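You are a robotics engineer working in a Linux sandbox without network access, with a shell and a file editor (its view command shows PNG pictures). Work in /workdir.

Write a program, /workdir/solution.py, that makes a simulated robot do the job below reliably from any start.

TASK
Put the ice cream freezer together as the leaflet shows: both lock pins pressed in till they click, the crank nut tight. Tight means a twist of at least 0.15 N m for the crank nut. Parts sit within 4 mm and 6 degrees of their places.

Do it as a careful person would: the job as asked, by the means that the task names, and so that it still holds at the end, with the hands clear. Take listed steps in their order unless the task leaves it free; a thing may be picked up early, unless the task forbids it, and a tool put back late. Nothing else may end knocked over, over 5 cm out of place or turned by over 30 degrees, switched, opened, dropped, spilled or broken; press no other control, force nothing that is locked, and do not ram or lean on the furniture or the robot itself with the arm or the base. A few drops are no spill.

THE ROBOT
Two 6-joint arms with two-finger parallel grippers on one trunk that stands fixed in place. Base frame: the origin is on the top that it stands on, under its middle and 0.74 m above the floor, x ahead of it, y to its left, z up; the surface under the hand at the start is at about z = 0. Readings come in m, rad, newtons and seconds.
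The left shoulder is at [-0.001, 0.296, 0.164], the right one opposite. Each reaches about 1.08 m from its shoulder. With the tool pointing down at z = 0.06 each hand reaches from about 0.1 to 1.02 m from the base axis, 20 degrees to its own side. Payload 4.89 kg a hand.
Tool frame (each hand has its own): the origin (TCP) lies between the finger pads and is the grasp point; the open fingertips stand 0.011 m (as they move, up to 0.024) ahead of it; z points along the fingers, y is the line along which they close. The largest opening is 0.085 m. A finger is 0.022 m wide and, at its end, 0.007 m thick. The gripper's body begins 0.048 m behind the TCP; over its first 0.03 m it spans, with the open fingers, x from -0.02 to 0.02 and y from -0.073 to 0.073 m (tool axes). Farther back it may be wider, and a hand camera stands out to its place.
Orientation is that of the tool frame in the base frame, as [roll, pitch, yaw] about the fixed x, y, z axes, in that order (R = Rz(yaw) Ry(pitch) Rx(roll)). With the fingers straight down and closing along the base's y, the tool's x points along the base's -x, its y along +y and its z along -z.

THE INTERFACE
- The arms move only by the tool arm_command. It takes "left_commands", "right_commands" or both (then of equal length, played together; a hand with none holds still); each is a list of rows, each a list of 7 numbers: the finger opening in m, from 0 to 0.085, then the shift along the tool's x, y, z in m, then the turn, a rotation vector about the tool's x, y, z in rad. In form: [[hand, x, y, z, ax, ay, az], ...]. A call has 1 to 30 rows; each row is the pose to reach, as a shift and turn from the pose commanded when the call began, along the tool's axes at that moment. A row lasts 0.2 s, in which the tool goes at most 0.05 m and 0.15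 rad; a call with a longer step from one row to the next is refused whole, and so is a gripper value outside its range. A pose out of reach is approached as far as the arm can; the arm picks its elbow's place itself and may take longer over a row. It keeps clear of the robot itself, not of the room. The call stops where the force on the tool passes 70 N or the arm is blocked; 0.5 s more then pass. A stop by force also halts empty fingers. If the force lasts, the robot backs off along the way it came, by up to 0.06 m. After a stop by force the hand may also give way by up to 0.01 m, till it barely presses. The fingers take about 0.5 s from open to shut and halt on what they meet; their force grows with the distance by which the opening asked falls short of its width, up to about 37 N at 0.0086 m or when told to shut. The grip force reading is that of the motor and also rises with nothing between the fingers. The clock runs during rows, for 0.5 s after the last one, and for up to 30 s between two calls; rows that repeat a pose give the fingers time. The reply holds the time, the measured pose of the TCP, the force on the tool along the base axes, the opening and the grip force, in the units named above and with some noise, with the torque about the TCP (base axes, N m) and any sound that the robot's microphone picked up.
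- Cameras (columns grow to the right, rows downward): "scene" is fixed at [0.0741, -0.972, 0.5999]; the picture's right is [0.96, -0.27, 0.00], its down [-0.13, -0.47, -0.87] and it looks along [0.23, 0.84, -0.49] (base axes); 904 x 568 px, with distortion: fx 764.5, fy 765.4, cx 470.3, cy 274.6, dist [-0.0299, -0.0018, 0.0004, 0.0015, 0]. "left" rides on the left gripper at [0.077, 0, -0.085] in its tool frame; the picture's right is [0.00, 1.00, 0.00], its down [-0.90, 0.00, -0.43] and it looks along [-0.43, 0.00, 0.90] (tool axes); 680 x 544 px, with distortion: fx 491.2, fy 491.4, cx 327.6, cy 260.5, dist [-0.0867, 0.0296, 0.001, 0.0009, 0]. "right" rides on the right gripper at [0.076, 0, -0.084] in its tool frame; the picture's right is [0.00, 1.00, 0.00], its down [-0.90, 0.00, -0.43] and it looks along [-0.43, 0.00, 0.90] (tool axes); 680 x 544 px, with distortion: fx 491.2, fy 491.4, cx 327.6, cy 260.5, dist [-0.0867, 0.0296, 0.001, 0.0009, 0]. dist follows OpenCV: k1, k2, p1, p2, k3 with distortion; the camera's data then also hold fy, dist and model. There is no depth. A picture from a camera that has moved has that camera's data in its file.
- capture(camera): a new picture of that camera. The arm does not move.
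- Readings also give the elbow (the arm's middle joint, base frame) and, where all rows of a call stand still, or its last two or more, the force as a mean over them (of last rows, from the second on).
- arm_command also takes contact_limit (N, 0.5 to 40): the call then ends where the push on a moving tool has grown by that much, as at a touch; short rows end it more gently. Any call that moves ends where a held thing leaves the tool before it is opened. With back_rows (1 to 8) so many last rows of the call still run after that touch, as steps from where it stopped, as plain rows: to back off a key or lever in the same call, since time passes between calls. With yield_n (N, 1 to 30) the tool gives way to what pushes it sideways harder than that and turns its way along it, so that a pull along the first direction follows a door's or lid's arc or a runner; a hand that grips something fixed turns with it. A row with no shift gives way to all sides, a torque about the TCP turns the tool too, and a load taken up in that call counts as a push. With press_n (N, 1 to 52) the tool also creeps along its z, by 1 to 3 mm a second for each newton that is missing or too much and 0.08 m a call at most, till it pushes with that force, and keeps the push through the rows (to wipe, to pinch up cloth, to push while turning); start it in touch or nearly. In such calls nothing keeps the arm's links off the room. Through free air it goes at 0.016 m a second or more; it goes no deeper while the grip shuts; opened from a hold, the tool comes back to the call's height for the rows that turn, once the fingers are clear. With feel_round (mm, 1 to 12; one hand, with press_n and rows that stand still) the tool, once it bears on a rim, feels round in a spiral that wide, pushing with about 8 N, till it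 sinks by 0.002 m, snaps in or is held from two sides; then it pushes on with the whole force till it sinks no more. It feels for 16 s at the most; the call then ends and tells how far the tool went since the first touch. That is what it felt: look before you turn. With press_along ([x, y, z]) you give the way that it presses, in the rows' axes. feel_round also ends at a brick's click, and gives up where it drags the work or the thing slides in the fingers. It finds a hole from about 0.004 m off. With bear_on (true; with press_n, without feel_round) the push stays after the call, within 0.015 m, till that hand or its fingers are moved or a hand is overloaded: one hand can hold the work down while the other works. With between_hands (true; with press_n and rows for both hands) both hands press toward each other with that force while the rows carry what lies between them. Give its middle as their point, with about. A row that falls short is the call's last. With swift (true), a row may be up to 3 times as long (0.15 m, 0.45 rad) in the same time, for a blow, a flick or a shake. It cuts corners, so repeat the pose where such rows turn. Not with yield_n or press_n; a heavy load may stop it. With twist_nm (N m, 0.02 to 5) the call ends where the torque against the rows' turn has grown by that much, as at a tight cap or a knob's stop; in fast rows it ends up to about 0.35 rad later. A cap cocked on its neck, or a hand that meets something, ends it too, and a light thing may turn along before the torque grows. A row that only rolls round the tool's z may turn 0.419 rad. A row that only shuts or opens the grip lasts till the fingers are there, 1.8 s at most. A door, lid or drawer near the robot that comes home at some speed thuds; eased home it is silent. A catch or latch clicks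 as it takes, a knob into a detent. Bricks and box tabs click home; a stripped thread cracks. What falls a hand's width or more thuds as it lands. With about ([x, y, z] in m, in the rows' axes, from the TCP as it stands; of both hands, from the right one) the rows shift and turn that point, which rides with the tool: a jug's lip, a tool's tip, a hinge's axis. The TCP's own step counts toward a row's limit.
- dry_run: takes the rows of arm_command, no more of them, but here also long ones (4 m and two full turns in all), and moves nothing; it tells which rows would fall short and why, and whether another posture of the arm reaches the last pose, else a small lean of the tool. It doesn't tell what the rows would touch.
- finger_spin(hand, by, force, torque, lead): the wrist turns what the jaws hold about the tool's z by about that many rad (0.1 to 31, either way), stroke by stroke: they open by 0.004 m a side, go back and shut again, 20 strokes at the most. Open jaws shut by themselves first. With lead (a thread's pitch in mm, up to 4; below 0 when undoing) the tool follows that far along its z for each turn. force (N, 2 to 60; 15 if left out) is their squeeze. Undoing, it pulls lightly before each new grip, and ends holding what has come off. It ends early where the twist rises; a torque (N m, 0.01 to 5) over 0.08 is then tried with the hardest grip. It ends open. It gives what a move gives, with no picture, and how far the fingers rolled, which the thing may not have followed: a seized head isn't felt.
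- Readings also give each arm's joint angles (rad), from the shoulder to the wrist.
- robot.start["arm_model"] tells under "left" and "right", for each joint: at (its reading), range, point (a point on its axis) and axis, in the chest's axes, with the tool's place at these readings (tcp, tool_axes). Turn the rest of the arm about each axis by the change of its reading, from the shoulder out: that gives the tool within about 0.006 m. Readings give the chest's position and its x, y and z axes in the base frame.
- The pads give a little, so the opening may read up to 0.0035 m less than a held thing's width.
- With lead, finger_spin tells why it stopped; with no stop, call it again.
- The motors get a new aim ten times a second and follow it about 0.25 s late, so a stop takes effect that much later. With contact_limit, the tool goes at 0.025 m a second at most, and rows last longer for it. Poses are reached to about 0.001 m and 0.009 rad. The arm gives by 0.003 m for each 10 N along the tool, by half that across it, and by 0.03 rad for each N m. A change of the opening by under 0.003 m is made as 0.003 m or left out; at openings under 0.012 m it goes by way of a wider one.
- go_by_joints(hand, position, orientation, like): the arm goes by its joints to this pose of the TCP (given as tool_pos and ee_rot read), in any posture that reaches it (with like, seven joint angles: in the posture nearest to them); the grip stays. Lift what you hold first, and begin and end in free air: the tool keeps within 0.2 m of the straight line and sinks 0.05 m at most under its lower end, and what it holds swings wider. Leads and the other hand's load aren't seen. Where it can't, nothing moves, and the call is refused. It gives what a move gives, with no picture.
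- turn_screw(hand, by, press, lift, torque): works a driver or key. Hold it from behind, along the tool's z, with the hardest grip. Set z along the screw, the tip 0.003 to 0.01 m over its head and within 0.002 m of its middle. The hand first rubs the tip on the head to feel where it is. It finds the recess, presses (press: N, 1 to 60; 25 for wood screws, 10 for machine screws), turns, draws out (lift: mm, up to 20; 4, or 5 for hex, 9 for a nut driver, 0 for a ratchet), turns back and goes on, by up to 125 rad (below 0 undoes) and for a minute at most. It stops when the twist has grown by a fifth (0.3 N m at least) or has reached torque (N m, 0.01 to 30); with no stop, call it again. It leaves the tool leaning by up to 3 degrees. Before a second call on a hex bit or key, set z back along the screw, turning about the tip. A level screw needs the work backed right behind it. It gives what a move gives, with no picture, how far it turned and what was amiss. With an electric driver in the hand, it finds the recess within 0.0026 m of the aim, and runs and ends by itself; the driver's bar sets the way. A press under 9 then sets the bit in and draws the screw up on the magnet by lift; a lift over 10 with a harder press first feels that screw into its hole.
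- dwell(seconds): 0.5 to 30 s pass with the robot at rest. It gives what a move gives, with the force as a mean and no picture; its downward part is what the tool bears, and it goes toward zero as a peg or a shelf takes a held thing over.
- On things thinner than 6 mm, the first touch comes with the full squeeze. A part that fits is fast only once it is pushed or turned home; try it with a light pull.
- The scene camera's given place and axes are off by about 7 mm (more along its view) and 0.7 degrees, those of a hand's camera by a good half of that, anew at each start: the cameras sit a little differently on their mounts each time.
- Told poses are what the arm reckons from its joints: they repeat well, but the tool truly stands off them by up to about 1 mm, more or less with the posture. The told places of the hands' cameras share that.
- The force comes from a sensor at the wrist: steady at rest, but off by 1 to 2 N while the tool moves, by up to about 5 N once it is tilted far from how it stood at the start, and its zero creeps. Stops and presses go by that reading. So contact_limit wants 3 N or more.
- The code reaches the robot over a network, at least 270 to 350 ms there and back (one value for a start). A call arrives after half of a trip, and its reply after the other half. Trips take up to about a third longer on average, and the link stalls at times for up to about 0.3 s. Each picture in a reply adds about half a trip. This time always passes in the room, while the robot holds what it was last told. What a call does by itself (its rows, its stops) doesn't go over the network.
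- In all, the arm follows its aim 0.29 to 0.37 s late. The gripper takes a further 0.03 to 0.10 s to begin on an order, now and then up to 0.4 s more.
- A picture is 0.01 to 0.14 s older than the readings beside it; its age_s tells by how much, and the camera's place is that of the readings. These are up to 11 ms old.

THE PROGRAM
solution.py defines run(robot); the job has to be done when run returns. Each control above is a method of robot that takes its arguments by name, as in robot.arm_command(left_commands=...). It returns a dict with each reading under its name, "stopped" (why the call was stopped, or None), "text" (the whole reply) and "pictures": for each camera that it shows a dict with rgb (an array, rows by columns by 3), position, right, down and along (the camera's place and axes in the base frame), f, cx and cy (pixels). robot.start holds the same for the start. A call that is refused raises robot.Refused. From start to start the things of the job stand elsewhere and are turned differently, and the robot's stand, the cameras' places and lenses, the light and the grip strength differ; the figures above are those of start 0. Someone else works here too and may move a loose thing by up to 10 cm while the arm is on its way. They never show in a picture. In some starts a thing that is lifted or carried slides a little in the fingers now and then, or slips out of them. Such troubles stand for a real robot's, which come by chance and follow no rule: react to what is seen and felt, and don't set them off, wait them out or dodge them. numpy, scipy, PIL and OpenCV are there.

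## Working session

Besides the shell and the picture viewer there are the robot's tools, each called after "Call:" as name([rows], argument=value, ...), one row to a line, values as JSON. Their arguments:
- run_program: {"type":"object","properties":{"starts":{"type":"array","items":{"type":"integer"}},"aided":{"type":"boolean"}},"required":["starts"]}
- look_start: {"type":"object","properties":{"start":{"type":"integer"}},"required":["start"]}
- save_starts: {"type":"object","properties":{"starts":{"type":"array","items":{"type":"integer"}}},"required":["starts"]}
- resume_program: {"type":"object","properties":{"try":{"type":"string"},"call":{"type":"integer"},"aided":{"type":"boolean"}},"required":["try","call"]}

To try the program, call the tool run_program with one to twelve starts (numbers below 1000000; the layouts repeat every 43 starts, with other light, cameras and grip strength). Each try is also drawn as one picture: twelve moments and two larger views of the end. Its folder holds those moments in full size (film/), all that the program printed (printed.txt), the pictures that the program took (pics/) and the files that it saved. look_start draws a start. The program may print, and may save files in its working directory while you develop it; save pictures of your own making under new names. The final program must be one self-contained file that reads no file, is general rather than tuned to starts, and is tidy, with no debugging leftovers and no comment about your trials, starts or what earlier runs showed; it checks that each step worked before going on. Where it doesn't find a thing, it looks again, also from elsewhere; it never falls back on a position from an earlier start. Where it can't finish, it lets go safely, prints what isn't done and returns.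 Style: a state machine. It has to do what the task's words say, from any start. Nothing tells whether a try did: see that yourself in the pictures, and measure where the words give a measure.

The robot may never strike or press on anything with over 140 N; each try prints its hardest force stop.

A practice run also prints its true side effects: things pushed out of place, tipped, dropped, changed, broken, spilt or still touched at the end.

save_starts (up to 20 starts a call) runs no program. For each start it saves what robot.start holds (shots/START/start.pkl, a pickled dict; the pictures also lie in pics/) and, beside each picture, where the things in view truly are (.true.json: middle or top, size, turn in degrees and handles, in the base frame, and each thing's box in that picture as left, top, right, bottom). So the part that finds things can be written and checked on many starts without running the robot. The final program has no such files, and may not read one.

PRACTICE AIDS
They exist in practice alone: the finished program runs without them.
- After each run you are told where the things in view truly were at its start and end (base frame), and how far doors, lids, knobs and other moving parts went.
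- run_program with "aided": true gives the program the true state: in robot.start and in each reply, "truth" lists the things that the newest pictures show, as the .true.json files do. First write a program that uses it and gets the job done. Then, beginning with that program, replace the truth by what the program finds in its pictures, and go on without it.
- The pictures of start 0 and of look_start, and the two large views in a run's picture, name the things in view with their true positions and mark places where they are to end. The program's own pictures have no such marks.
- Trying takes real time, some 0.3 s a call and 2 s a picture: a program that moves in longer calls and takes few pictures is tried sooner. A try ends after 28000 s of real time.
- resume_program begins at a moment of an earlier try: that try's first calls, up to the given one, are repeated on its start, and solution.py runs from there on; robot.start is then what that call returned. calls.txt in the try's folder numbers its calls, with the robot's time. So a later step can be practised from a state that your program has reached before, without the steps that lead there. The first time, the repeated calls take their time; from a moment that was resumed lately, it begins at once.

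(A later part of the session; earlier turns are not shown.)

```bash
cd /workdir && cat src/c_arm.py src/d_motion.py
```

```text
# ----------------------------------------------------------------------- room

@dataclass(eq=False)
class Thing:
    model: Model
    pose: np.ndarray

    @property
    def position(self):
        return self.pose[:3, 3]

    @property
    def lying(self):
        return abs(self.pose[2, 2]) < 0.7

    def solids(self):
        return placed(self.model.solids, self.pose)

    def skin(self):
        return np.vstack([solid.skin(0.004) for solid in self.solids()])

    def outline(self, eye):
        points, tangents = self.model.outline(mapped(inverse(self.pose), eye))
        return mapped(self.pose, points), tangents @ self.pose[:3, :3].T


def carried(before, after, pose):
    """A pose that has come along with a thing, as far as the thing's symmetry lets one tell."""
    model = before.model
    if not model.period or model.period < np.pi:
        axis = np.cross(before.pose[:3, 2], after.pose[:3, 2])
        turn = unit(axis) * np.arccos(np.clip(before.pose[:3, 2] @ after.pose[:3, 2], -1, 1))
    else:
        turn = UP * wrapped(heading(after.pose) - heading(before.pose), model.period)
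    return frame(after.position, turn) @ frame(-before.position) @ pose


def displacement(before, after):
    """How far any edge of a thing has moved."""
    points = before.outline(UP)[0]
    return np.linalg.norm(mapped(carried(before, after, np.eye(4)), points) - points, axis=1).max()


class Room:
    """Everything that the arms have to keep clear of."""
    POLE = [ring(52, 0, 42), box(-105, 72, -32, 32, 0, 107), rod((0, 0, 0.1), (-0.14, 0, 0.64), 0.019),
            box(-330, -30, -90, 90, 620, 950)]

    def __init__(self):
        self.things = []
        self.arms = []
        self.left_wall, self.front_wall = 560, 720
        self.unseen = [box(140, 790, -700, 640, 0, 70), box(285, 790, -700, 640, 0, 275),
                       box(150, 285, -100, 640, 0, 215)]

    def solids(self, without=()):
        return [solid for thing in self.things if thing not in without for solid in thing.solids()]

    def obstacles(self, without=()):
        walls = [box(-900, 1200, self.left_wall, 1200, 0, 1500),
                 box(self.front_wall, 1200, -1200, 1200, 0, 330)]
        return walls + self.unseen + self.solids(without)

    def all_of(self, model):
        return [thing for thing in self.things if thing.model is model]


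# ------------------------------------------------------------ an arm's geometry

OPEN = 0.085
PAD = 0.011
LINK_RADII = np.array([62, 60, 54, 58, 42, 42, 42, 42]) * MM
LINK_POINTS = [0, 4, 12, 4, 12, 5, 4, 5]


def fingertip(width):
    """How far the fingertips stand ahead of the TCP at an opening."""
    return 0.0109 + np.sqrt(0.057 ** 2 - (width / 2 - 0.0052) ** 2) - np.sqrt(0.057 ** 2 - 0.0373 ** 2)


def hand_balls(width):
    """Balls (x, y, z, radius) that cover the gripper and its camera, in the tool frame."""
    tip, pad, spread = fingertip(width) / MM, width / 2 / MM, width / OPEN
    joint = np.array([pad + 25.7, tip - 51])
    knuckle = np.array([55 + 7 * spread, -63 - 24 * spread])
    side = [(x, pad + y, tip - z, 0) for x in (-11, -4, 4, 11) for y in (0, 7.5) for z in (0, 7, 16, 30)]
    for x in (-1, 1):
        side += [(7 * x, pad + 8.5, tip - 13, 5), (7 * x, pad + 14, tip - 30, 7), (13 * x, *joint, 8),
                 (13 * x, *(joint + (13, -77)) / 2, 7), (20 * x, 25, -48, 0), (20 * x, 4, -48, 0),
                 (10 * x, 4, -48, 0)]
    side += [(0, *knuckle, 14), (0, *(joint + knuckle) / 2, 14), (0, 22, -74, 26), (0, 1, -48, 0)]
    body = [(0, 0, -92, 42), (50, 0, -115, 28), (85, 0, -102, 36)]
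    return np.vstack([side, np.array(side) * (1, -1, 1, 1), body]) * MM


def hand_solids(width):
    """The gripper and its camera as boxes, in the tool frame."""
    tip, pad = fingertip(width) / MM, width / 2 / MM
    return [box(-38, 38, -40, 40, -142, -78), box(-20, 20, -70, 70, -95, -48)] + [
        part for s in (1, -1) for part in (
            box(-11.3, 11.3, s * pad, s * (pad + 8), tip - 38, tip + 0.3),
            box(-14, 14, s * (pad + 5), s * (pad + 14), tip - 38, tip - 5),
            box(-14, 14, s * (pad + 5), s * (pad + 24), tip - 45, tip - 19),
            box(-21, 21, s * (pad / 2 + 4), s * (pad + 35), -52, tip - 41))]


def link_gaps(points, links, radii):
    """Distance of points (n, k, 3) from the nearest of some capsules (n, m, 2, 3)."""
    result = np.inf
    for (start, end), radius in zip(links.transpose(1, 2, 0, 3), radii):
        way, offsets = (end - start)[:, None], points - start[:, None]
        share = np.clip((offsets * way).sum(-1) / (way * way).sum(-1), 0, 1)
        result = np.minimum(result, np.linalg.norm(offsets - share[..., None] * way, axis=-1) - radius)
    return result


class Linkage:
    """Kinematics of one arm with its elbow up, for many postures at once."""

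    def __init__(self, start, name):
        model = start['arm_model'][name]
        self.side = 1 if name == 'left' else -1
        self.shoulder = np.array(model['point'][0]) + start['chest position']
        self.limits = np.delete(np.array(model['range']), 2, 0) + (0.07, -0.07)
        self.limits[2], self.limits[4] = (0.4, 2.74), (0.4, 2.7)

    def compass(self, bearing):
        """Level unit vectors: ahead along the arm, to its left, and toward its wrist's side."""
        ahead = np.stack([np.cos(bearing), np.sin(bearing), 0 * bearing], 1)
        left = np.cross(UP, ahead)
        return ahead, left, -self.side * left

    def chain(self, joints):
        """The tool poses (n, 4, 4) and the links' axes (n, 8, 2, 3) for postures (n, 6)."""
        pan, lift, bend, nod, swing, roll = np.atleast_2d(joints).T[:, :, None]
        ahead, left, inward = self.compass(-self.side * pan[:, 0])
        shoulder = self.shoulder + 0 * ahead
        elbow = shoulder + 0.007 * inward + 0.425 * (np.sin(lift) * ahead + np.cos(lift) * UP)
        first = elbow + 0.392 * (np.sin(lift + bend) * ahead + np.cos(lift + bend) * UP)
        out = np.cos(lift + bend - nod) * ahead - np.sin(lift + bend - nod) * UP
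        second = first + 0.127 * inward
        third = second + 0.1 * out
        z = np.sin(swing) * np.cross(left, out) + np.cos(swing) * inward
        x = self.side * np.sin(roll) * np.cross(z, out) - np.cos(roll) * out
        tools = np.tile(np.eye(4), (len(x), 1, 1))
        tools[:, :3] = np.stack([x, np.cross(z, x), z, third + 0.242 * z], 2)
        links = [(shoulder * (1, 1, 0), shoulder + 0.02 * UP),
                 (shoulder + 0.038 * inward, shoulder + 0.158 * inward),
                 (shoulder + 0.138 * inward, elbow + 0.131 * inward),
                 (elbow + 0.02 * inward, elbow + 0.14 * inward), (elbow, first),
                 (first - 0.013 * inward, second), (second - 0.01 * out, third),
                 (third - 0.02 * z, third + 0.12 * z)]
        return tools, np.array(links).transpose(2, 0, 1, 3)

    def solve(self, tools):
        """The postures (n, 6) for tool poses; NaN where there is none."""
        tools = np.reshape(tools, (-1, 4, 4))
        x, z = tools[:, :3, 0], tools[:, :3, 2]
        wrist = tools[:, :3, 3] - 0.242 * z - self.shoulder
        with np.errstate(invalid='ignore', divide='ignore'):
            bearing = (np.arctan2(wrist[:, 1], wrist[:, 0])
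                       + self.side * np.arcsin(0.134 / np.hypot(wrist[:, 0], wrist[:, 1])))
            ahead, left, inward = self.compass(bearing)
            swing = np.arccos((z * inward).sum(1))
            out = unit(np.cross(z, left))
            dip = np.arctan2(-out[:, 2], (out * ahead).sum(1))
            far, high = (wrist * ahead).sum(1) - 0.1 * np.cos(dip), wrist[:, 2] + 0.1 * np.sin(dip)
            bend = np.arccos((far ** 2 + high ** 2 - 0.425 ** 2 - 0.392 ** 2) / (2 * 0.425 * 0.392))
            lift = np.arctan2(far, high) - np.arctan2(0.392 * np.sin(bend), 0.425 + 0.392 * np.cos(bend))
            roll = np.arctan2(self.side * (x * np.cross(z, out)).sum(1), -(x * out).sum(1))
        joints = np.stack([-self.side * bearing, lift, bend, lift + bend - dip, swing, roll], 1)
        joints[~((joints > self.limits[:, 0]) & (joints < self.limits[:, 1])).all(1)] = np.nan
        return joints


# --------------------------------------------------------------------- motion

STIFFNESS = 2400    # N per m
TRAVEL_GAPS = np.array([0.02, 0.0])
JOINT_COSTS = np.array([0.5, 0.6, 0.45, 0.3, 0.25, 0.15])
CAMERA = frame((0.0768, 0, -0.0845), (0, -0.4457, 0)) @ yawed(np.pi / 2)
CAMERA_BODY = box(30, 115, -32, 32, -140, -72)


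def eased(rows):
    """Shares of a way worth so many rows at full speed, starting and ending gently."""
    count = int(np.ceil(rows)) + 2
    speeds = np.minimum(np.minimum(np.arange(count) + 1, count - np.arange(count)), 3)
    return np.cumsum(speeds) / speeds.sum()


def rows_between(poses, step=0.035):
    """How many rows at full speed a way through these poses is worth."""
    shifts = np.linalg.norm(np.diff(poses[:, :3, 3], axis=0), axis=1)
    cosines = ((poses[1:, :3, :3] * poses[:-1, :3, :3]).sum((1, 2)) - 1) / 2
    return max(shifts.max() / step, np.arccos(min(cosines.min(), 1)) / 0.11) * len(shifts)


def shortest_way(nodes, clear):
    """The shortest chain from the first posture to the second whose straight links are clear."""
    lengths = np.linalg.norm((nodes[:, None] - nodes) * JOINT_COSTS, axis=2)
    costs, checked = lengths + 0.15, set()
    for _ in range(200):
        before = dijkstra(costs, indices=0, return_predecessors=True)[1]
        if before[1] < 0:
            break
        path = [1]
        while path[0] != 0:
            path.insert(0, before[path[0]])
        for edge in zip(path, path[1:]):
            count = int(lengths[edge] / 0.01) + 2
            if edge not in checked and not clear(np.linspace(*nodes[list(edge)], count)).all():
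                costs[edge] = costs[edge[::-1]] = np.inf
                break
            checked.add(edge)
        else:
            return nodes[path]
    return None


class Arm:
    """One arm: where it is, what it holds, and its ways of moving with care."""

    def __init__(self, robot, name, room):
        self.robot, self.name, self.room = robot, name, room
        self.linkage = Linkage(robot.start, name)
        self.chance = np.random.default_rng(0)
        self.mount = CAMERA
        self.opening = OPEN
        self.held = self.hold = None
        self.read(robot.start)
        room.arms.append(self)

    @property
    def partner(self):
        return next(arm for arm in self.room.arms if arm is not self)

    def read(self, reply):
        self.tool = frame(reply[self.name + '_tool_pos'],
                          Rotation.from_euler('xyz', reply[self.name + '_ee_rot']).as_rotvec())
        self.joints = np.delete(reply[self.name + '_joint angles'], 2)
        self.width = reply[self.name + '_width']
        self.force = np.array(reply[self.name + '_ft_force'])
        self.torque = np.array(reply[self.name + '_torque'])
        if self.held:
            self.held.pose = self.tool @ self.hold

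    def take(self, thing):
        self.held, self.hold = thing, inverse(self.tool) @ thing.pose

    @property
    def load(self):
        """The solids of what is held, in the tool frame."""
        return placed(self.held.model.solids, self.hold) if self.held else []

    def solids(self, joints=None, camera=True):
        """The arm and its hand as solids, as it stands or in another posture."""
        tools, links = self.linkage.chain(self.joints if joints is None else joints)
        ends = unit(links[0, :, 1] - links[0, :, 0]) * LINK_RADII[:, None] * 0.9
        rods = [rod(start - end_cap, end + end_cap, radius)
                for (start, end), end_cap, radius in zip(links[0], ends, LINK_RADII)]
        return rods + placed(hand_solids(self.width) + [CAMERA_BODY] * camera,
                             self.tool if joints is None else tools[0])

    def clearances(self, joints, width, load=(), without=(), partner=None):
        """For postures, the least gaps (n, 2): to the room, and to spare from the robot itself.

        The load lists solids that ride with the tool; partner is the other arm's posture.
        """
        result = np.full((len(joints), 2), -1.0)
        valid = ~np.isnan(joints).any(1)
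        if not valid.any():
            return result
        tools, links = self.linkage.chain(joints[valid])
        balls = np.vstack([hand_balls(width)] + [
            np.pad(solid.skin(0.014), ((0, 0), (0, 1))) for solid in load])
        hand = balls[:, :3] @ tools[:, :3, :3].transpose(0, 2, 1) + tools[:, None, :3, 3]
        spine = np.concatenate([
            np.linspace(links[:, link, 0], links[:, link, 1], count, axis=1)
            for link, count in enumerate(LINK_POINTS)], 1)
        points = np.concatenate([hand, spine], 1)
        radii = np.r_[balls[:, 3], np.repeat(LINK_RADII, LINK_POINTS) + 0.008]
        table = points[..., 2] + np.clip(5 * points[..., 2], 0, 0.008) * (radii == 0)
        room = np.minimum(gaps(self.room.obstacles(without), points), table) - radii
        own = link_gaps(hand, links[:, :3], LINK_RADII[:3]) - balls[:, 3] - 0.04
        other = self.partner.solids(partner)
        others = np.minimum(gaps(Room.POLE + other[4:], points) - 0.015, gaps(other[:4], points) - 0.033) - radii
        result[valid] = np.stack([room.min(1), np.minimum(own.min(1), others.min(1))], 1)
        return result

    def present_clearances(self, joints):
        return self.clearances(joints, self.width, self.load, [self.held])

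    def detours(self, ends):
        """Postures worth passing through on the way between two others."""
        tools = self.linkage.chain(ends)[0]
        outward = unit((tools[:, :3, 3] - self.linkage.shoulder) * (1, 1, 0))
        lifted = self.linkage.solve([frame(way * out + UP * rise) @ tool for tool, way in zip(tools, outward)
                                     for out in (0, 0.08) for rise in (0.06, 0.14, 0.24, 0.34)])
        shares = self.chance.random((50, 1))
        mixed = ends[0] + (ends[1] - ends[0]) * shares
        dip = (mixed[:, 1] + mixed[:, 2] - mixed[:, 3]) * self.chance.random(50)
        mixed[:, 0] += self.chance.normal(0, 0.3, 50)
        mixed[:, 1] = self.chance.uniform(-0.6, 0.5, 50)
        mixed[:, 2] = self.chance.uniform(1.25, 1.95, 50) - mixed[:, 1]
        mixed[:, 3] = mixed[:, 1] + mixed[:, 2] - dip
        limits = self.linkage.limits
        return np.vstack([lifted[~np.isnan(lifted).any(1)], np.clip(mixed, limits[:, 0], limits[:, 1])])

    def route(self, goal):
        """Postures from here to a goal posture that are joined by clear, straight joint moves.

        Near its ends the way may be as tight as they are; it has to widen from there.
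        """
        ends = np.array([self.joints, goal])
        places = self.linkage.chain(ends)[0][:, :3, 3]
        at_ends = self.present_clearances(ends) - 3 * MM
        if at_ends[1, 0] < -4 * MM:
            raise NoWay(f'the {self.name} arm has no room at its goal')
        for widening, enough in ((0.1, TRAVEL_GAPS), (0.02, (0.01, -0.01)), (0, (0.005, -0.02))):
            def clear(joints):
                away = np.linalg.norm(self.linkage.chain(joints)[0][:, None, :3, 3] - places, axis=2)
                needed = np.minimum((at_ends + widening * away[..., None]).min(1), enough)
                return (self.present_clearances(joints) >= needed).all(1)
            nodes = self.detours(ends)
            way = shortest_way(np.vstack([ends, nodes[clear(nodes)]]), clear)
            if way is not None:
                return way
        raise NoWay(f'the {self.name} arm finds no clear way')

    def rows(self, poses):
        steps = inverse(self.tool) @ poses
        return [[self.opening, *step[:3, 3].tolist(), *turn_of(step).tolist()] for step in steps]

    def command(self, rows, **options):
        """Play rows; the reply updates both arms."""
        reply = self.robot.arm_command(**{self.name + '_commands': rows}, **options)
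        for arm in self.room.arms:
            arm.read(reply)
        if self.held and 'left the tool' in (reply['stopped'] or ''):
            name, self.held = self.held.model.name, None
            raise Lost(f'the {name} slipped out of the fingers')
        return reply

    def follow(self, poses, **options):
        """Go through poses, a row each, if they are within reach."""
        rows = self.rows(poses)
        if 'every row is in reach' not in self.robot.dry_run(**{self.name + '_commands': rows})['text']:
            raise NoWay(f'the {self.name} arm would fall short')
        reply = self.command(rows, **options)
        if reply['stopped'] and not options:
            raise Trouble(f'the {self.name} arm was stopped: {reply["stopped"]}')
        return reply

    def travel(self, goal):
        """Go to a tool pose or a posture, round everything that is in the way."""
        joints = goal if goal.ndim == 1 else self.linkage.solve(goal)[0]
        if np.isnan(joints).any():
            raise NoWay(f'the {self.name} arm cannot reach its goal')
        if np.abs(joints - self.joints).max() < 0.02:
            return
        for node in self.route(joints)[1:]:
            rows = rows_between(self.linkage.chain(np.linspace(self.joints, node, 12))[0])
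            pieces = int(rows // 24) + 1
            for end in np.linspace(self.joints, node, pieces + 1)[1:]:
                postures = self.joints + (end - self.joints) * eased(rows / pieces)[:, None]
                self.follow(self.linkage.chain(postures)[0])

    def slide(self, goal, step=0.02, **options):
        """Go straight to a tool pose; tells whether a touch stopped it on the way."""
        rows = rows_between(np.array([self.tool, goal]), step)
        shares = eased(min(rows, 27))
        return bool(self.follow(np.array([blend(self.tool, goal, s) for s in shares]), **options)['stopped'])

    def settle(self, goal, tolerance=0.35 * MM):
        """Go straight to a tool pose and make up for what is missed."""
        if rows_between(np.array([self.tool, goal]), 0.02) > 0.15:
            self.slide(goal)
        for _ in range(2):
            if np.linalg.norm((goal - self.tool)[:3, 3]) > tolerance:
                self.command(self.rows([goal] * 2))

    def grip(self, opening):
        """Open or shut the fingers and wait till they are there."""
        self.opening = float(opening)
        self.command([[self.opening] + [0] * 6] * 2)

    def roll(self, angle, back=0.0, **options):
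        """Turn the tool about its own axis, after drawing it back a little."""
        turns = np.linspace(0, angle, int(abs(angle) / 0.35) + 2)
        self.command([[self.opening, 0, 0, -back, 0, 0, turn] for turn in turns], **options)

    def relax(self):
        """Give way till the hand no longer bears down on anything."""
        for _ in range(3):
            if self.force[2] > 4:
                self.command(self.rows([shift(z=(self.force[2] - 1) / STIFFNESS) @ self.tool] * 2))

    def back_off(self, distance):
        """Draw the hand back along its fingers."""
        self.slide(self.tool @ shift(z=-distance))

    def parks(self):
        """Postures in which the arm stands drawn in and high, the handiest first."""
        postures = np.array([[pan, -0.45, 1.6, 1.15, np.pi / 2, pan / 2]
                             for pan in (-0.4, -0.15, 0.05, -1.0, -1.5, 0.5)])
        room = self.present_clearances(postures)[:, 0]
        return postures[room >= min(TRAVEL_GAPS[0], room.max())]

    def park(self):
        self.travel(self.parks()[0])

    def look(self):
        return View(self.robot.capture(camera=self.name)['pictures'][self.name], self)
```

```bash
cd /workdir && cat src/e_vision.py src/f_search.py
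```

```text
# ------------------------------------------------------------------- pictures

def sampled(image, pixels):
    """An image's values at pixel positions (n, m, 2)."""
    return cv2.remap(image, pixels.astype(np.float32), None, cv2.INTER_LINEAR, borderMode=cv2.BORDER_REPLICATE)


class View:
    """A picture of a hand camera, with where it was taken from."""

    def __init__(self, picture, arm):
        axes = np.stack([picture[axis] for axis in ('right', 'down', 'along')], 1)
        self.arm = arm
        self.tool = frame(arm.tool[:3, 3], Rotation.from_matrix(axes @ CAMERA[:3, :3].T).as_rotvec())
        self.lens = np.array([[picture['f'], 0, picture['cx']], [0, picture['fy'], picture['cy']], [0, 0, 1]])
        self.distortion = np.array(picture['dist'], float)
        self.image = picture['rgb'].astype(np.float32)
        self.size = np.array(self.image.shape[1::-1])
        self.robot = arm.solids(camera=False) + arm.partner.solids() + Room.POLE
        self.load = placed(arm.load, arm.tool)

    @property
    def pose(self):
        return self.tool @ self.arm.mount

    def project(self, points):
        """The pixels of points, and which of them lie in the picture."""
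        local = mapped(inverse(self.pose), points)
        x, y = np.moveaxis(local[..., :2] / np.maximum(local[..., 2:], 1e-3), -1, 0)
        k1, k2, p1, p2, k3 = self.distortion
        square = np.minimum(x * x + y * y, 2)
        radial = 1 + square * (k1 + square * (k2 + square * k3))
        pixels = np.stack([x * radial + 2 * p1 * x * y + p2 * (square + 2 * x * x),
                           y * radial + 2 * p2 * x * y + p1 * (square + 2 * y * y)], -1)
        pixels = pixels * self.lens.diagonal()[:2] + self.lens[:2, 2]
        return pixels, (local[..., 2] > 0.02) & ((pixels > 3) & (pixels < self.size - 4)).all(-1)

    def sights(self, step):
        """For a grid of pixels, the points where their rays meet the table or end far off."""
        grid = np.stack(np.meshgrid(*(np.arange(0.0, size, step) for size in self.size)), -1)
        plane = cv2.undistortPoints(grid.reshape(-1, 1, 2), self.lens, self.distortion).reshape(grid.shape)
        rays = np.dstack([plane, np.ones(grid.shape[:2])]) @ self.pose[:3, :3].T
        return self.pose[:3, 3] + rays * self.pose[2, 3] / np.maximum(-rays[..., 2:], 0.1)

    def shows(self, points, solids):
        """Which points are in the picture and behind neither the robot, its load, nor these solids."""
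        inside = self.project(points)[1]
        if inside.any():
            inside[inside] = ~hidden(self.robot + self.load + solids, self.pose[:3, 3], points[inside])
        return inside

    def edges_across(self, pixels, tangents, reach):
        """Offsets (n, 5) along the normals of the clearest edges within reach, and how clear they are."""
        normals = tangents[:, ::-1] * (1, -1)
        offsets = np.arange(-np.ceil(reach) - 2, np.ceil(reach) + 2.1, 0.5)
        across = pixels[:, None] + normals[:, None] * offsets[:, None]
        profile = np.mean([sampled(self.image, across + tangents[:, None] * t) for t in (-1.5, 0, 1.5)], 0)
        slope = np.linalg.norm(ndimage.gaussian_filter1d(profile, 1.4, axis=1, order=1), axis=2)
        contrast = slope / (ndimage.gaussian_filter1d(profile.mean(2), 3, axis=1) + 30)
        before, here, after = slope[:, 2:-4], slope[:, 3:-3], slope[:, 4:-2]
        peaks = np.where((here > before) & (here >= after), contrast[:, 3:-3], 0)
        exact = offsets[3:-3] + 0.25 * (before - after) / np.minimum(before + after - 2 * here, -1e-6)
        best = np.argsort(-peaks, 1)[:, :5]
        peaks = np.take_along_axis(peaks, best, 1) ** 2
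        return np.take_along_axis(exact, best, 1), peaks / (peaks + 0.04 ** 2)


# -------------------------------------------------------------- matching edges

def freedom(across, up, tilt, spin):
    """How far a thing may be off (mm, degrees), as spreads of its six small motions."""
    return np.diag([across * MM, across * MM, up * MM, tilt * DEG, tilt * DEG, spin * DEG])


def edge_evidence(things, views, others, pivot, spread, widest):
    """For the visible edge points: how they move with the things, and the edges found near them."""
    solids = others + [solid for thing in things for solid in thing.solids()]
    found = []
    for view in views:
        outlines = [thing.outline(view.pose[:3, 3]) for thing in things]
        points, tangents = (np.vstack(part) for part in zip(*outlines))
        seen = view.shows(points, solids)
        if seen.sum() < 6:
            continue
        points, tangents = points[seen], tangents[seen]
        pixels = view.project(points)[0]
        along = unit(view.project(points + 1e-4 * tangents)[0] - pixels)
        motions = spread[:3].T + np.cross(spread[3:].T, (points - pivot)[:, None])
        moves = (view.project(points[:, None] + 0.01 * motions)[0] - pixels[:, None]) / 0.01
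        rates = (moves * (along[:, ::-1] * (1, -1))[:, None]).sum(2)
        reach = np.clip(2.5 * np.linalg.norm(rates, axis=1).max() * widest, 3, 45)
        found.append((rates, *view.edges_across(pixels, along, reach)))
    return [np.vstack(part) for part in zip(*found)]


def agreement(steps, rates, offsets, clearness, tolerance):
    """How well each found edge agrees with its edge point after each of some steps."""
    misses = offsets - (steps @ rates.T)[..., None]
    return clearness * np.exp(-0.5 * np.minimum((misses / tolerance) ** 2, 50))


@dataclass
class Match:
    share: float = 0.0   # of the visible edge points, how many lie on an edge
    count: int = 0       # how many are visible

    @property
    def merit(self):
        return (self.share - 0.3) * self.count

    @property
    def trust(self):
        """The share, discounted where few points are visible."""
        return 0.3 + self.merit / (self.count + 20)


def fit(things, views, others, spread, blur=1.0, pivot=None):
    """Move things as one body, within the spread, till their edges lie on those in the pictures.

    Others are solids that may hide them; blur is how many pixels an edge may be off.
    """
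    chance = np.random.default_rng(0)
    pivot = things[0].position.copy() if pivot is None else pivot
    gone = np.zeros(spread.shape[1])
    for widest in (1, 0.3, 0):
        evidence = edge_evidence(things, views, others, pivot, spread, widest)
        if not evidence:
            return Match()
        rates, offsets, _ = evidence
        coarse = max(np.linalg.norm(rates, axis=1).mean() * widest / 3, 1.3 * blur)
        steps = chance.normal(size=(300 if widest else 1, len(gone))) * widest
        steps[0] = 0
        steps = steps[np.argsort(-agreement(steps, *evidence, coarse).max(2).sum(1))[:10]]
        for tolerance in np.geomspace(coarse, 0.8 * blur, 8):
            weights = agreement(steps, *evidence, tolerance)
            weights /= (weights.sum(2, keepdims=True) + 0.15) * max(tolerance, blur) ** 2
            normal = (rates.T * weights.sum(2)[:, None]) @ rates + np.eye(len(gone))
            steps = np.linalg.solve(normal, ((weights * offsets).sum(2) @ rates - gone)[..., None])[..., 0]
        scores = agreement(steps, *evidence, blur).max(2).sum(1)
        best = np.argmax(scores - 0.5 * ((steps + gone) ** 2).sum(1))
        motion = spread @ steps[best]
        for thing in things:
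            thing.pose = frame(pivot + motion[:3], motion[3:]) @ frame(-pivot) @ thing.pose
        pivot, gone = pivot + motion[:3], gone + steps[best]
        match = Match(scores[best] / len(rates), len(rates))
    return match


def calibrate(arm, views):
    """Find where a hand's camera really sits, from where its open fingers appear."""
    view = copy.copy(views[0])
    view.image, view.robot = np.mean([other.image for other in views], 0), []
    fingers = Thing(FINGERS, view.tool.copy())
    eye = view.pose
    match = fit([fingers], [view], [], np.kron(np.eye(2), eye[:3, :3]) @ freedom(2.5, 6, 0.5, 0.5), 0.35)
    arm.mount = inverse(fingers.pose) @ eye
    return match


# -------------------------------------------------------------- finding things

CELL = 0.004
TABLE_X, TABLE_Y = np.arange(-0.08, 0.92, CELL), np.arange(-0.72, 0.84, CELL)


def colour_maps(image):
    """How much each pixel shows each colour, judged against the table, which fills most of a picture."""
    logs = np.log(cv2.GaussianBlur(image, (0, 0), 1) + 8)
    red, green, blue = np.moveaxis(logs - np.median(logs[::4, ::4], (0, 1)), 2, 0)
    warm, cold, light = red - green, blue - green, (red + green + blue) / 3
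    slope = np.hypot(*np.gradient(light))
    ruddy = ramp(warm, 0.08, 0.18) * ramp(warm, 0.6, 0.45)
    return {'green': ramp(warm, -0.12, -0.3) * ramp(cold, 0.35, 0.15),
            'blue': ramp(cold, 0.25, 0.45) * ramp(warm, -0.05, -0.2),
            'red': ramp(warm, 0.45, 0.75),
            'brass': ramp(cold, -0.28, -0.5) * ramp(warm, 0.7, 0.5),
            'wood': ruddy * ramp(cold, -0.1, -0.2),
            'brown': ruddy * ramp(cold, -0.32, -0.2),
            'dark': ramp(light, -0.3, -0.9) * ramp(np.abs(warm), 0.3, 0.15),
            'edged': ramp(cv2.GaussianBlur(slope, (0, 0), 1.5), 0.015, 0.06),
            'table': ramp(np.abs(warm), 0.25, 0.15) * ramp(cold, 0.42, 0.3) * ramp(light, -0.9, -0.6)}


class Mosaic:
    """What some views show, laid out over the table, except for what is already accounted for."""

    def __init__(self, views):
        self.views = views
        self.colours = [colour_maps(view.image) for view in views]
        self.sights = [view.sights(4) for view in views]
        self.covered = [hidden(view.robot + view.load, view.pose[:3, 3], sights.reshape(-1, 3))
                        for view, sights in zip(views, self.sights)]
        right, self.left_end, self.front_end = self.table_ends()
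        self.on_table = (((TABLE_X > -0.03) & (TABLE_X < self.front_end))[:, None]
                         & (TABLE_Y > right) & (TABLE_Y < self.left_end))

    def cover(self, solids):
        for view, sights, covered in zip(self.views, self.sights, self.covered):
            covered |= hidden(solids, view.pose[:3, 3], sights.reshape(-1, 3))

    def layer(self, colour, height):
        """How much of a colour the views show at a height over each cell; NaN where none looks."""
        cells = np.stack(np.broadcast_arrays(TABLE_X[:, None], TABLE_Y, height), -1)
        total = weight = 0
        for view, colours, sights, covered in zip(self.views, self.colours, self.sights, self.covered):
            pixels, inside = view.project(cells)
            free = 1 - cv2.dilate(covered.reshape(sights.shape[:2]).astype(np.float32), None)
            seen = inside * sampled(free, pixels / 4)
            total, weight = total + seen * sampled(colours[colour], pixels), weight + seen
        return np.where(weight > 0.3, total / np.maximum(weight, 0.3), np.nan).astype(np.float32)

    def candidates(self, model):
        """The places and headings where the colours best suit a model, with their scores."""
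        rest = model.resting(*model.rests[0])
        groups, layers = [], {}
        for name, points in model.colours.items():
            points, group = mapped(rest, points), []
            for point in points:
                key = name, round(point[2] / CELL)
                if key not in layers:
                    layer = self.layer(name.split()[-1], key[1] * CELL)
                    layer = np.nan_to_num(1 - layer, nan=0.7) if 'not' in name else np.nan_to_num(layer, nan=0.2)
                    layers[key] = np.pad(layer, 60)
                group.append((point, layers[key]))
            groups.append(group)
        headings = np.arange(0, model.period or 0.01, 1.5 * CELL / model.radius)
        scores = np.ones((len(headings), len(TABLE_X), len(TABLE_Y)), np.float32)
        for score, angle in zip(scores, headings):
            turn = yawed(angle)[:2, :3] / CELL
            for group in groups:
                corners = [np.rint(turn @ point).astype(int) + 60 for point, _ in group]
                score *= sum(layer[i:i + len(TABLE_X), j:j + len(TABLE_Y)]
                             for (i, j), (_, layer) in zip(corners, group)) / len(group)
        scores = ndimage.gaussian_filter(scores * self.on_table, (0.5, 0.6, 0.6), mode='wrap')
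        window = (2 * int(len(headings) / (model.period or 1) / 2) + 1, 7, 7)
        peaks = np.argwhere((scores == ndimage.maximum_filter(scores, window, mode='wrap'))
                            & (scores > max(0.12, 0.6 * scores.max())))
        return [(scores[k, i, j], shift(TABLE_X[i], TABLE_Y[j]) @ yawed(headings[k]) @ rest)
                for k, i, j in sorted(peaks, key=lambda peak: -scores[tuple(peak)])[:8]]

    def table_ends(self):
        """Where the table is seen to end: to the right, to the left and ahead."""
        table = self.layer('table', 0)

        def end(strip, places, least):
            beyond = (places > least) & (np.nansum(strip, 0) <= 0.5 * np.isfinite(strip).sum(0))
            return places[beyond].min(initial=places.max())
        across = table[(TABLE_X > 0.15) & (TABLE_X < 0.7)]
        return (-end(across, -TABLE_Y, 0.5), end(across, TABLE_Y, 0.55),
                end(table[:, np.abs(TABLE_Y) < 0.5].T, TABLE_X, 0.7))


def recognise(thing, views, others, across):
    """Try every way in which a thing may lie about where it is thought to be, and keep the best.

    The way that it is thought to lie gives way only to a clearly better one.
    """
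    model = thing.model
    middle = next(iter(model.colours.values())).mean(0)
    place = mapped(thing.pose, middle) * (1, 1, 0)
    floors = {0}
    for solid in others:
        top = solid.pose[2, 3] + solid.half[2]
        if solid.pose[2, 2] > 0.99 and top < 0.035 and model.radius < 0.03 \
                and solid.distance(place[None] + UP * solid.pose[2, 3])[0] < 0.008:
            floors.add(round(top / (2 * MM)) * 2 * MM)
    tries = []
    for (tilt, height), floor in itertools.product(model.rests, floors):
        lying = tilt % 180 != 0
        spin = min(6 * MM / model.radius / DEG, 20) if model.period or lying else 0.01
        for turn in np.arange(12) * 30 * DEG if lying else {0, model.period / 2}:
            pose = yawed(heading(thing.pose) + turn) @ model.resting(tilt, height)
            trial = Thing(model, frame(place - mapped(pose, middle) * (1, 1, 0) + UP * floor) @ pose)
            favour = 1.2 if displacement(thing, trial) < 3 * MM else 1
            match = fit([trial], views, others, freedom(across, 1, 0.01, spin), 1.2)
            tries.append((match.merit * favour, match, trial))
    _, match, best = max(tries, key=lambda entry: entry[0])
    thing.pose = best.pose
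    return match


def search(mosaic, model, others):
    """The thing of this model that the mosaic's views show, if there is one."""
    best, least = None, 1.65
    for score, pose in mosaic.candidates(model):
        thing = Thing(model, pose)
        quality = score + 2 * recognise(thing, mosaic.views, others, 5).trust
        if quality > least:
            best, least = thing, quality
    return best
```

```bash
cd /workdir && cat src/g_plan.py
```

```text
# ------------------------------------------------------------------- planning

@dataclass(frozen=True)
class Grip:
    """Where the fingers take a part (mm)."""
    width: float
    low: float           # the stretch of its axis that the pads may cover
    high: float
    offset: float = 0    # from the axis to the middle between the pads
    stride: float = 15   # degrees between the directions in which they may close
    play: float = 3.5    # by how much the opening may then differ from the width


GRIPS = {CAN: Grip(3, 100, 128, offset=44.5, play=2), DASHER: Grip(12, 140, 184), LID: Grip(32, 13.5, 30),
         BRIDGE: Grip(50, 1.5, 18), PIN: Grip(22, 2, 15.5), BUSH: Grip(30, 12, 25),
         CRANK: Grip(25, 1.5, 14), NUT: Grip(29, 4, 22, stride=45)}


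@dataclass(frozen=True)
class Step:
    """One step of the leaflet. Heights (mm) are those of the part's origin over the table."""
    model: Model
    clear: float         # from here on up it is clear of the freezer
    guide: Model         # what it meets first
    led: float           # down to here it follows the guide's axis
    base: Model          # what it ends in or on
    lowest: float        # the hand takes it down no farther
    highest: float       # and it must get at least this far
    seat: float
    along: float = 0     # its place along the bridge
    press: tuple = None  # to press it home: the fingers' opening, and the height of its face


STEPS = [Step(CAN, 200, TUB, 40, TUB, 11, 19, 16),
         Step(DASHER, 200, CAN, 40, CAN, 15, 23, 20),
         Step(LID, 240, DASHER, 185, CAN, 131, 141, 135, press=(18, 30)),
         Step(BRIDGE, 240, TUB, 200, TUB, 171, 178.5, 176),
         Step(PIN, 226, BRIDGE, 206, TUB, 200, 208, 188, along=100, press=(0, 20)),
         Step(PIN, 226, BRIDGE, 206, TUB, 200, 208, 188, along=-100, press=(0, 20)),
         Step(BUSH, 240, DASHER, 199, BRIDGE, 188, 191.5, 180, press=(16, 23)),
         Step(CRANK, 240, DASHER, 215, DASHER, 201, 208, 205),
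         Step(NUT, 240, DASHER, 232, DASHER, 221, 227.5, 219)]

HOVER = 0.075
FORK = 0.03                          # the opening with which the crank's knob is held
LOOSE = 0.04                         # the opening between strokes on the nut
REGRIP = 0.224 + fingertip(0.029)    # the tool's height for a stroke
STROKE = 135 * DEG
STEEPEST = 64 * DEG                  # the hand's greatest slant
TILTS = np.array([-45, -30, -15, 0, 15, 30, 45, 60]) * DEG


@dataclass
class Plan:
    """How to take a thing, and where it is to go."""
    cost: float
    arm: Arm
    park: np.ndarray     # the other arm's posture meanwhile
    thing: Thing
    grip: Grip
    tool: np.ndarray     # where the tool grips it
    opening: float       # of the fingers, as they come and go
    target: np.ndarray   # the thing's pose when it is let go
    step: Step = None    # None if it is only set down elsewhere


def hand_at(place, bearing, tilt=0.0):
    """The tool pointing down, tilted about the line along which the fingers close."""
    return frame(place) @ yawed(bearing) @ pitched(tilt) @ HAND_DOWN


def risks(arm, paths, width, park, without, margin=1.5 * MM):
    """What it costs in tight squeezes to take the tool along each path of poses; inf if it cannot be done."""
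    paths = np.array(paths)
    joints = arm.linkage.solve(paths).reshape(*paths.shape[:2], 6)
    smooth = (np.abs(np.diff(joints, axis=1)) < 1).all((1, 2))
    joints[~smooth] = np.nan
    clearances = arm.clearances(joints.reshape(-1, 6), width, (), without, park)
    room, robot = clearances.reshape(len(paths), -1, 2).min(1).T
    costs = (2 * ramp(room, 0.009, 0.001) + 2 * ramp(robot, 0.005, -0.015)
             + 0.1 * np.abs(joints[:, 0, 5]) + ramp(np.abs(joints[:, 0, 4] - np.pi / 2), 0.7, 1.2))
    return np.where((room > margin) & (robot > margin - 0.0165), costs, np.inf)


def grasps(thing):
    """Proper ways to take a thing: each a cost, a grip, an opening and some tool poses.

    Slant, a shallow grip and little room between the fingers and the thing cost more.
    """
    grip = GRIPS[thing.model]
    ends = mapped(thing.pose, np.outer([grip.low, grip.high], UP) * MM)
    floor = max(thing.skin()[:, 2].min(), 0) + 1.5 * MM
    floor = floor if thing.lying else max(floor, ends[:, 2].min())
    bearing = np.arctan2(thing.pose[1, 2], thing.pose[0, 2]) if thing.lying else heading(thing.pose)
    middle = ends.mean(0)
    for tilt, back, roll in itertools.product(TILTS, (0, 3, 6, 9), (0, -0.2, 0.2) if thing.lying else (0,)):
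        tools = np.array([
            frame(middle) @ yawed(bearing + turn * DEG) @ frame(turn=(roll, 0, 0))
            @ hand_at((-PAD * np.sin(tilt), offset * MM, floor + PAD * abs(np.sin(tilt)) - middle[2]), 0, tilt)
            @ shift(z=-fingertip(grip.width * MM) - back * MM)
            for turn in range(0, 360, 180 if thing.lying else grip.stride) for offset in {grip.offset, -grip.offset}])
        depth = (fingertip(grip.width * MM) - mapped(inverse(tools[0]), middle)[2]) / MM
        for spare, extra in [(24, 0)] if thing.model is CAN else [(14, 0), (7, 0.6)]:
            opening = (grip.width + spare) * MM
            balls = np.vstack([hand_balls(opening), hand_balls((grip.width + 6) * MM)])
            points = balls[:, :3] @ tools[:, :3, :3].transpose(0, 2, 1) + tools[:, None, :3, 3]
            fits = (gaps(thing.solids(), points, 0.05) - balls[:, 3]).min(1) > 1 * MM
            if depth > 2 and fits.any():
                cost = abs(tilt) * (0.1 if thing.lying else 0.9) + 7 / (depth + 1) - 0.6 + 0.05 * back + 3 * abs(roll)
                yield cost + extra, grip, opening, tools[fits]


def rough_grasps(thing):
    """Ways to take a lying thing from any side, good enough to get it out of a corner."""
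    grip, skin = GRIPS[thing.model], thing.skin()
    middle = mapped(thing.pose, UP * (grip.low + grip.high) / 2 * MM)
    middle[2] = max(skin[:, 2].min(), 0) + 2 * MM + fingertip(0)
    for turn, aside in itertools.product(np.arange(0, 360, 15) * DEG, (0, -4, 4)):
        tool = hand_at(middle, np.arctan2(thing.pose[1, 2], thing.pose[0, 2]) + turn) @ shift(aside * MM)
        points = mapped(inverse(tool), skin)
        across = points[np.abs(points[:, 0]) < 0.016, 1]
        width, tool = np.ptp(across) / MM, tool @ shift(y=(across.min() + across.max()) / 2)
        yield (3 + abs(np.sin(2 * turn)) + 0.1 * abs(aside), replace(grip, width=width, play=width - 5),
               (width + 10) * MM, tool[None])


def approach(tool, distance=HOVER):
    """The poses on the way in along the fingers."""
    return [tool @ shift(z=-distance * share) for share in (1, 0.65, 0.35, 0.15, 0)]


def spun(targets, thing, tool):
    """Targets on the table, with a round thing spun such that the hand need not lean sideways."""
    if thing.model.period:
        return targets
    poses, costs = targets
    grasp = inverse(thing.pose) @ tool
    spin = -np.arctan2(grasp[1, 2], grasp[0, 2])
    return np.vstack([poses @ yawed(spin), poses @ yawed(spin + np.pi)]), np.tile(costs, 2)


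def delivery(arm, park, thing, tool, opening, targets, step, margin=1.5 * MM):
    """The cheapest target to let a thing go at, if it is gripped by this tool pose; with the cost."""
    poses, costs = targets
    ends = poses @ inverse(thing.pose) @ tool
    slants = np.arccos(np.clip(-ends[:, 2, 2], -1, 1))
    rise = (step.clear - step.seat) * MM + 0.02 if step else HOVER
    turns = np.arange(0, 230 if step and step.model is NUT else 1, 45) * DEG
    costs = np.where(slants < (STEEPEST if len(turns) == 1 else 5 * DEG), costs + 0.9 * slants ** 2, np.inf)
    tried = np.flatnonzero(np.isfinite(costs))
    if len(tried):
        paths = [[frame(UP * rise * share) @ end for share in (1, 0.6, 0.3)] + approach(end, 0.05)
                 + [end @ yawed(turn) for turn in turns[1:]] for end in ends[tried]]
        costs[tried] += risks(arm, paths, opening, park, [thing], margin)
    return poses[costs.argmin()], costs.min()


def plan_move(room, thing, targets, step, rank, banned):
    """The best way to bring a thing to one of some targets (poses and costs), or None.

    The idle arm takes its park of this rank. Banned lists arms with postures that have failed;
    a NaN in these stands for any angle.
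    """
    parks = {arm: arm.partner.parks() for arm in room.arms}
    ways = [*grasps(thing), *(rough_grasps(thing) if thing.lying and step is None else [])]
    options = [(cost + np.linalg.norm(thing.position - arm.linkage.shoulder), arm, *way)
               for cost, *way in ways for arm in room.arms if len(parks[arm]) > rank]
    best, least = None, np.inf
    for cost, arm, grip, opening, tools in sorted(options, key=lambda option: option[0]):
        if cost > least - 0.3:
            break
        park = parks[arm][rank]
        tools = tools[(tools[:, :3, 2] @ thing.pose[:3, 2] < -np.cos(STEEPEST)) | (step is None)]
        for posture in (posture for other, posture in banned if other is arm):
            tools = tools[(np.abs(arm.linkage.solve(tools) - posture) > 0.12).any(1)]
        if not len(tools):
            continue
        paths = [approach(tool) + [frame(UP * HOVER * share) @ tool for share in (0.3, 0.6, 1)] for tool in tools]
        totals = cost + risks(arm, paths, opening, park, [thing])
        for total, tool in sorted(zip(totals, tools), key=lambda entry: entry[0])[:12 if thing.model.period else 2]:
            if total < least - 0.2:
                goals = targets if step else spun(targets, thing, tool)
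                target, more = delivery(arm, park, thing, tool, opening, goals, step)
                if total + more < least:
                    least = total + more
                    best = Plan(least, arm, park, thing, grip, tool, opening, target, step)
    return best


def free_places(room, thing, rest=None):
    """Poses, with costs, in which a thing could be set down where it is easy to take again.

    Unless a way to lie is given, it is the one nearest to the thing's present lean.
    """
    places = np.array([(x, y, 0.01) for x in np.arange(0.22, 0.6, 0.03) for y in np.arange(-0.46, 0.47, 0.03)])
    solids = room.obstacles([thing]) + Room.POLE
    spare = gaps(solids, places, 0.3) - thing.model.radius
    headroom = gaps(solids, places + 0.13 * UP, 0.3) - thing.model.radius
    reach = np.min([np.linalg.norm((places - arm.linkage.shoulder)[:, :2], axis=1) for arm in room.arms], 0)
    costs = (2 * ramp(spare, 0.07, 0.02) + ramp(headroom, 0.11, 0.04) + 2 * ramp(reach, 0.36, 0.25)
             + np.linalg.norm(places - thing.position, axis=1))
    best = []
    for index in np.argsort(costs):
        if spare[index] > 0.02 and len(best) < 4 and all(
                np.linalg.norm(places[index] - places[other]) > 0.07 for other in best):
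            best.append(index)
    rest = rest or min(thing.model.rests, key=lambda rest: abs(rest[0] * DEG - lean(thing.pose)))
    poses = [shift(*places[index, :2]) @ yawed(turn * DEG) @ thing.model.resting(*rest)
             for index in best for turn in range(0, 360, 30)]
    return np.reshape(poses, (-1, 4, 4)), np.repeat(costs[best], 12)


def plan_regrasp(room, thing, targets, step, rank, banned):
    """The best way to set a thing down such that it can be fitted from there, or None."""
    now, plans = thing.pose, []
    for rest in sorted(thing.model.rests):
        poses, costs = free_places(room, thing, rest)
        for _ in range(6 if len(poses) else 0):
            plan = plan_move(room, thing, (poses, costs), None, rank, banned)
            if plan is None:
                break
            thing.pose = plan.target
            sequel = plan_move(room, thing, targets, step, rank, [])
            thing.pose = now
            plan.cost += sequel.cost if sequel else 10 + rest[0] / 20
            plans.append(plan)
            if sequel and sequel.cost < 3:
                return min(plans, key=lambda plan: plan.cost)
            costs[np.abs(poses - plan.target)[:, :, 2:].max((1, 2)) < 0.05] = np.inf
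    return min(plans, key=lambda plan: plan.cost, default=None)


def bracing(room, crank):
    """How one hand can hold a crank's knob between its open fingers while the other turns the nut.

    Gives the cost, the holding arm, its tool pose, and the other tool's pose at the start of a stroke.
    """
    forks = [crank.pose @ shift(0.075, 0, 0.035) @ hand_at((0, 0, 0), np.pi + turn * DEG, tilt * DEG)
             @ shift(z=-0.012) for turn in (0, -25, 25) for tilt in (-52, -60, -45)]
    starts = [hand_at((*crank.position[:2], REGRIP), turn * DEG) for turn in range(0, 360, 15)]
    strokes = [[start @ shift(z=-0.06)] + [start @ yawed(turn) for turn in np.linspace(0, STROKE, 5)]
               for start in starts]
    best = np.inf, None, None, None
    for arm in room.arms:
        costs = risks(arm, [approach(fork) for fork in forks], FORK, arm.partner.parks()[0], [crank])
        costs += 0.05 * np.arange(len(forks))
        for index in np.argsort(costs)[:3]:
            if costs[index] < best[0] - 0.5:
                posture = arm.linkage.solve(forks[index])[0]
                totals = costs[index] + risks(arm.partner, strokes, LOOSE, posture, room.all_of(NUT) + [crank])
                if totals.min() < best[0]:
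                    best = totals.min(), arm, forks[index], starts[totals.argmin()]
    return best


def viewpoints(arm, target, distance, turn, aim=0.0):
    """Postures from which the camera sees a point from above, the straightest first.

    The hand heads about as turn says; the point appears by the angle aim above the picture's middle.
    """
    options = [(slant, way, yaw) for slant in (0, 12, 24, 36) for way in range(0, 360 if slant else 1, 45)
               for yaw in range(-180, 180, 30)]
    options.sort(key=lambda option: option[0] + 0.25 * abs(option[2]))
    eyes = np.array([frame(target) @ yawed(way * DEG) @ pitched(slant * DEG) @ shift(z=distance)
                     @ yawed(turn + (yaw - way) * DEG) @ pitched(np.pi - aim) @ yawed(np.pi / 2)
                     for slant, way, yaw in options])
    for some in np.array_split(eyes, 8):
        postures = arm.linkage.solve(some @ inverse(CAMERA))
        clear = (arm.present_clearances(postures) >= TRAVEL_GAPS).all(1)
        for eye, posture in zip(some[clear], postures[clear]):
            robot = arm.solids(posture, camera=False) + arm.partner.solids() + Room.POLE
            if not hidden(robot, eye[:3, 3], np.array([target]))[0]:
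                yield posture


def lookout(arm, target, distance, turn, things=()):
    """Of the first few viewpoints, the one that shows the most of some things past what is held."""
    def worth(entry):
        rank, posture = entry
        tool = arm.linkage.chain(posture)[0][0]
        eye = tool @ CAMERA
        solids = arm.solids(posture, camera=False) + placed(arm.load, tool) + arm.room.solids([arm.held])
        total = 0
        for thing in things:
            points = thing.outline(eye[:3, 3])[0]
            local = mapped(inverse(eye), points)
            inside = (np.abs(local[:, :2]) < local[:, 2:] * (0.62, 0.5)).all(1)
            total += np.log(5 + (inside & ~hidden(solids, eye[:3, 3], points)).sum())
        return total - 0.03 * rank
    postures = viewpoints(arm, target, distance, turn, 17 * DEG if arm.held else 0)
    options = list(enumerate(itertools.islice(postures, 12 if things else 1)))
    if not options:
        raise NoWay(f'the {arm.name} camera has no view of a place')
    return max(options, key=worth)[1]
```

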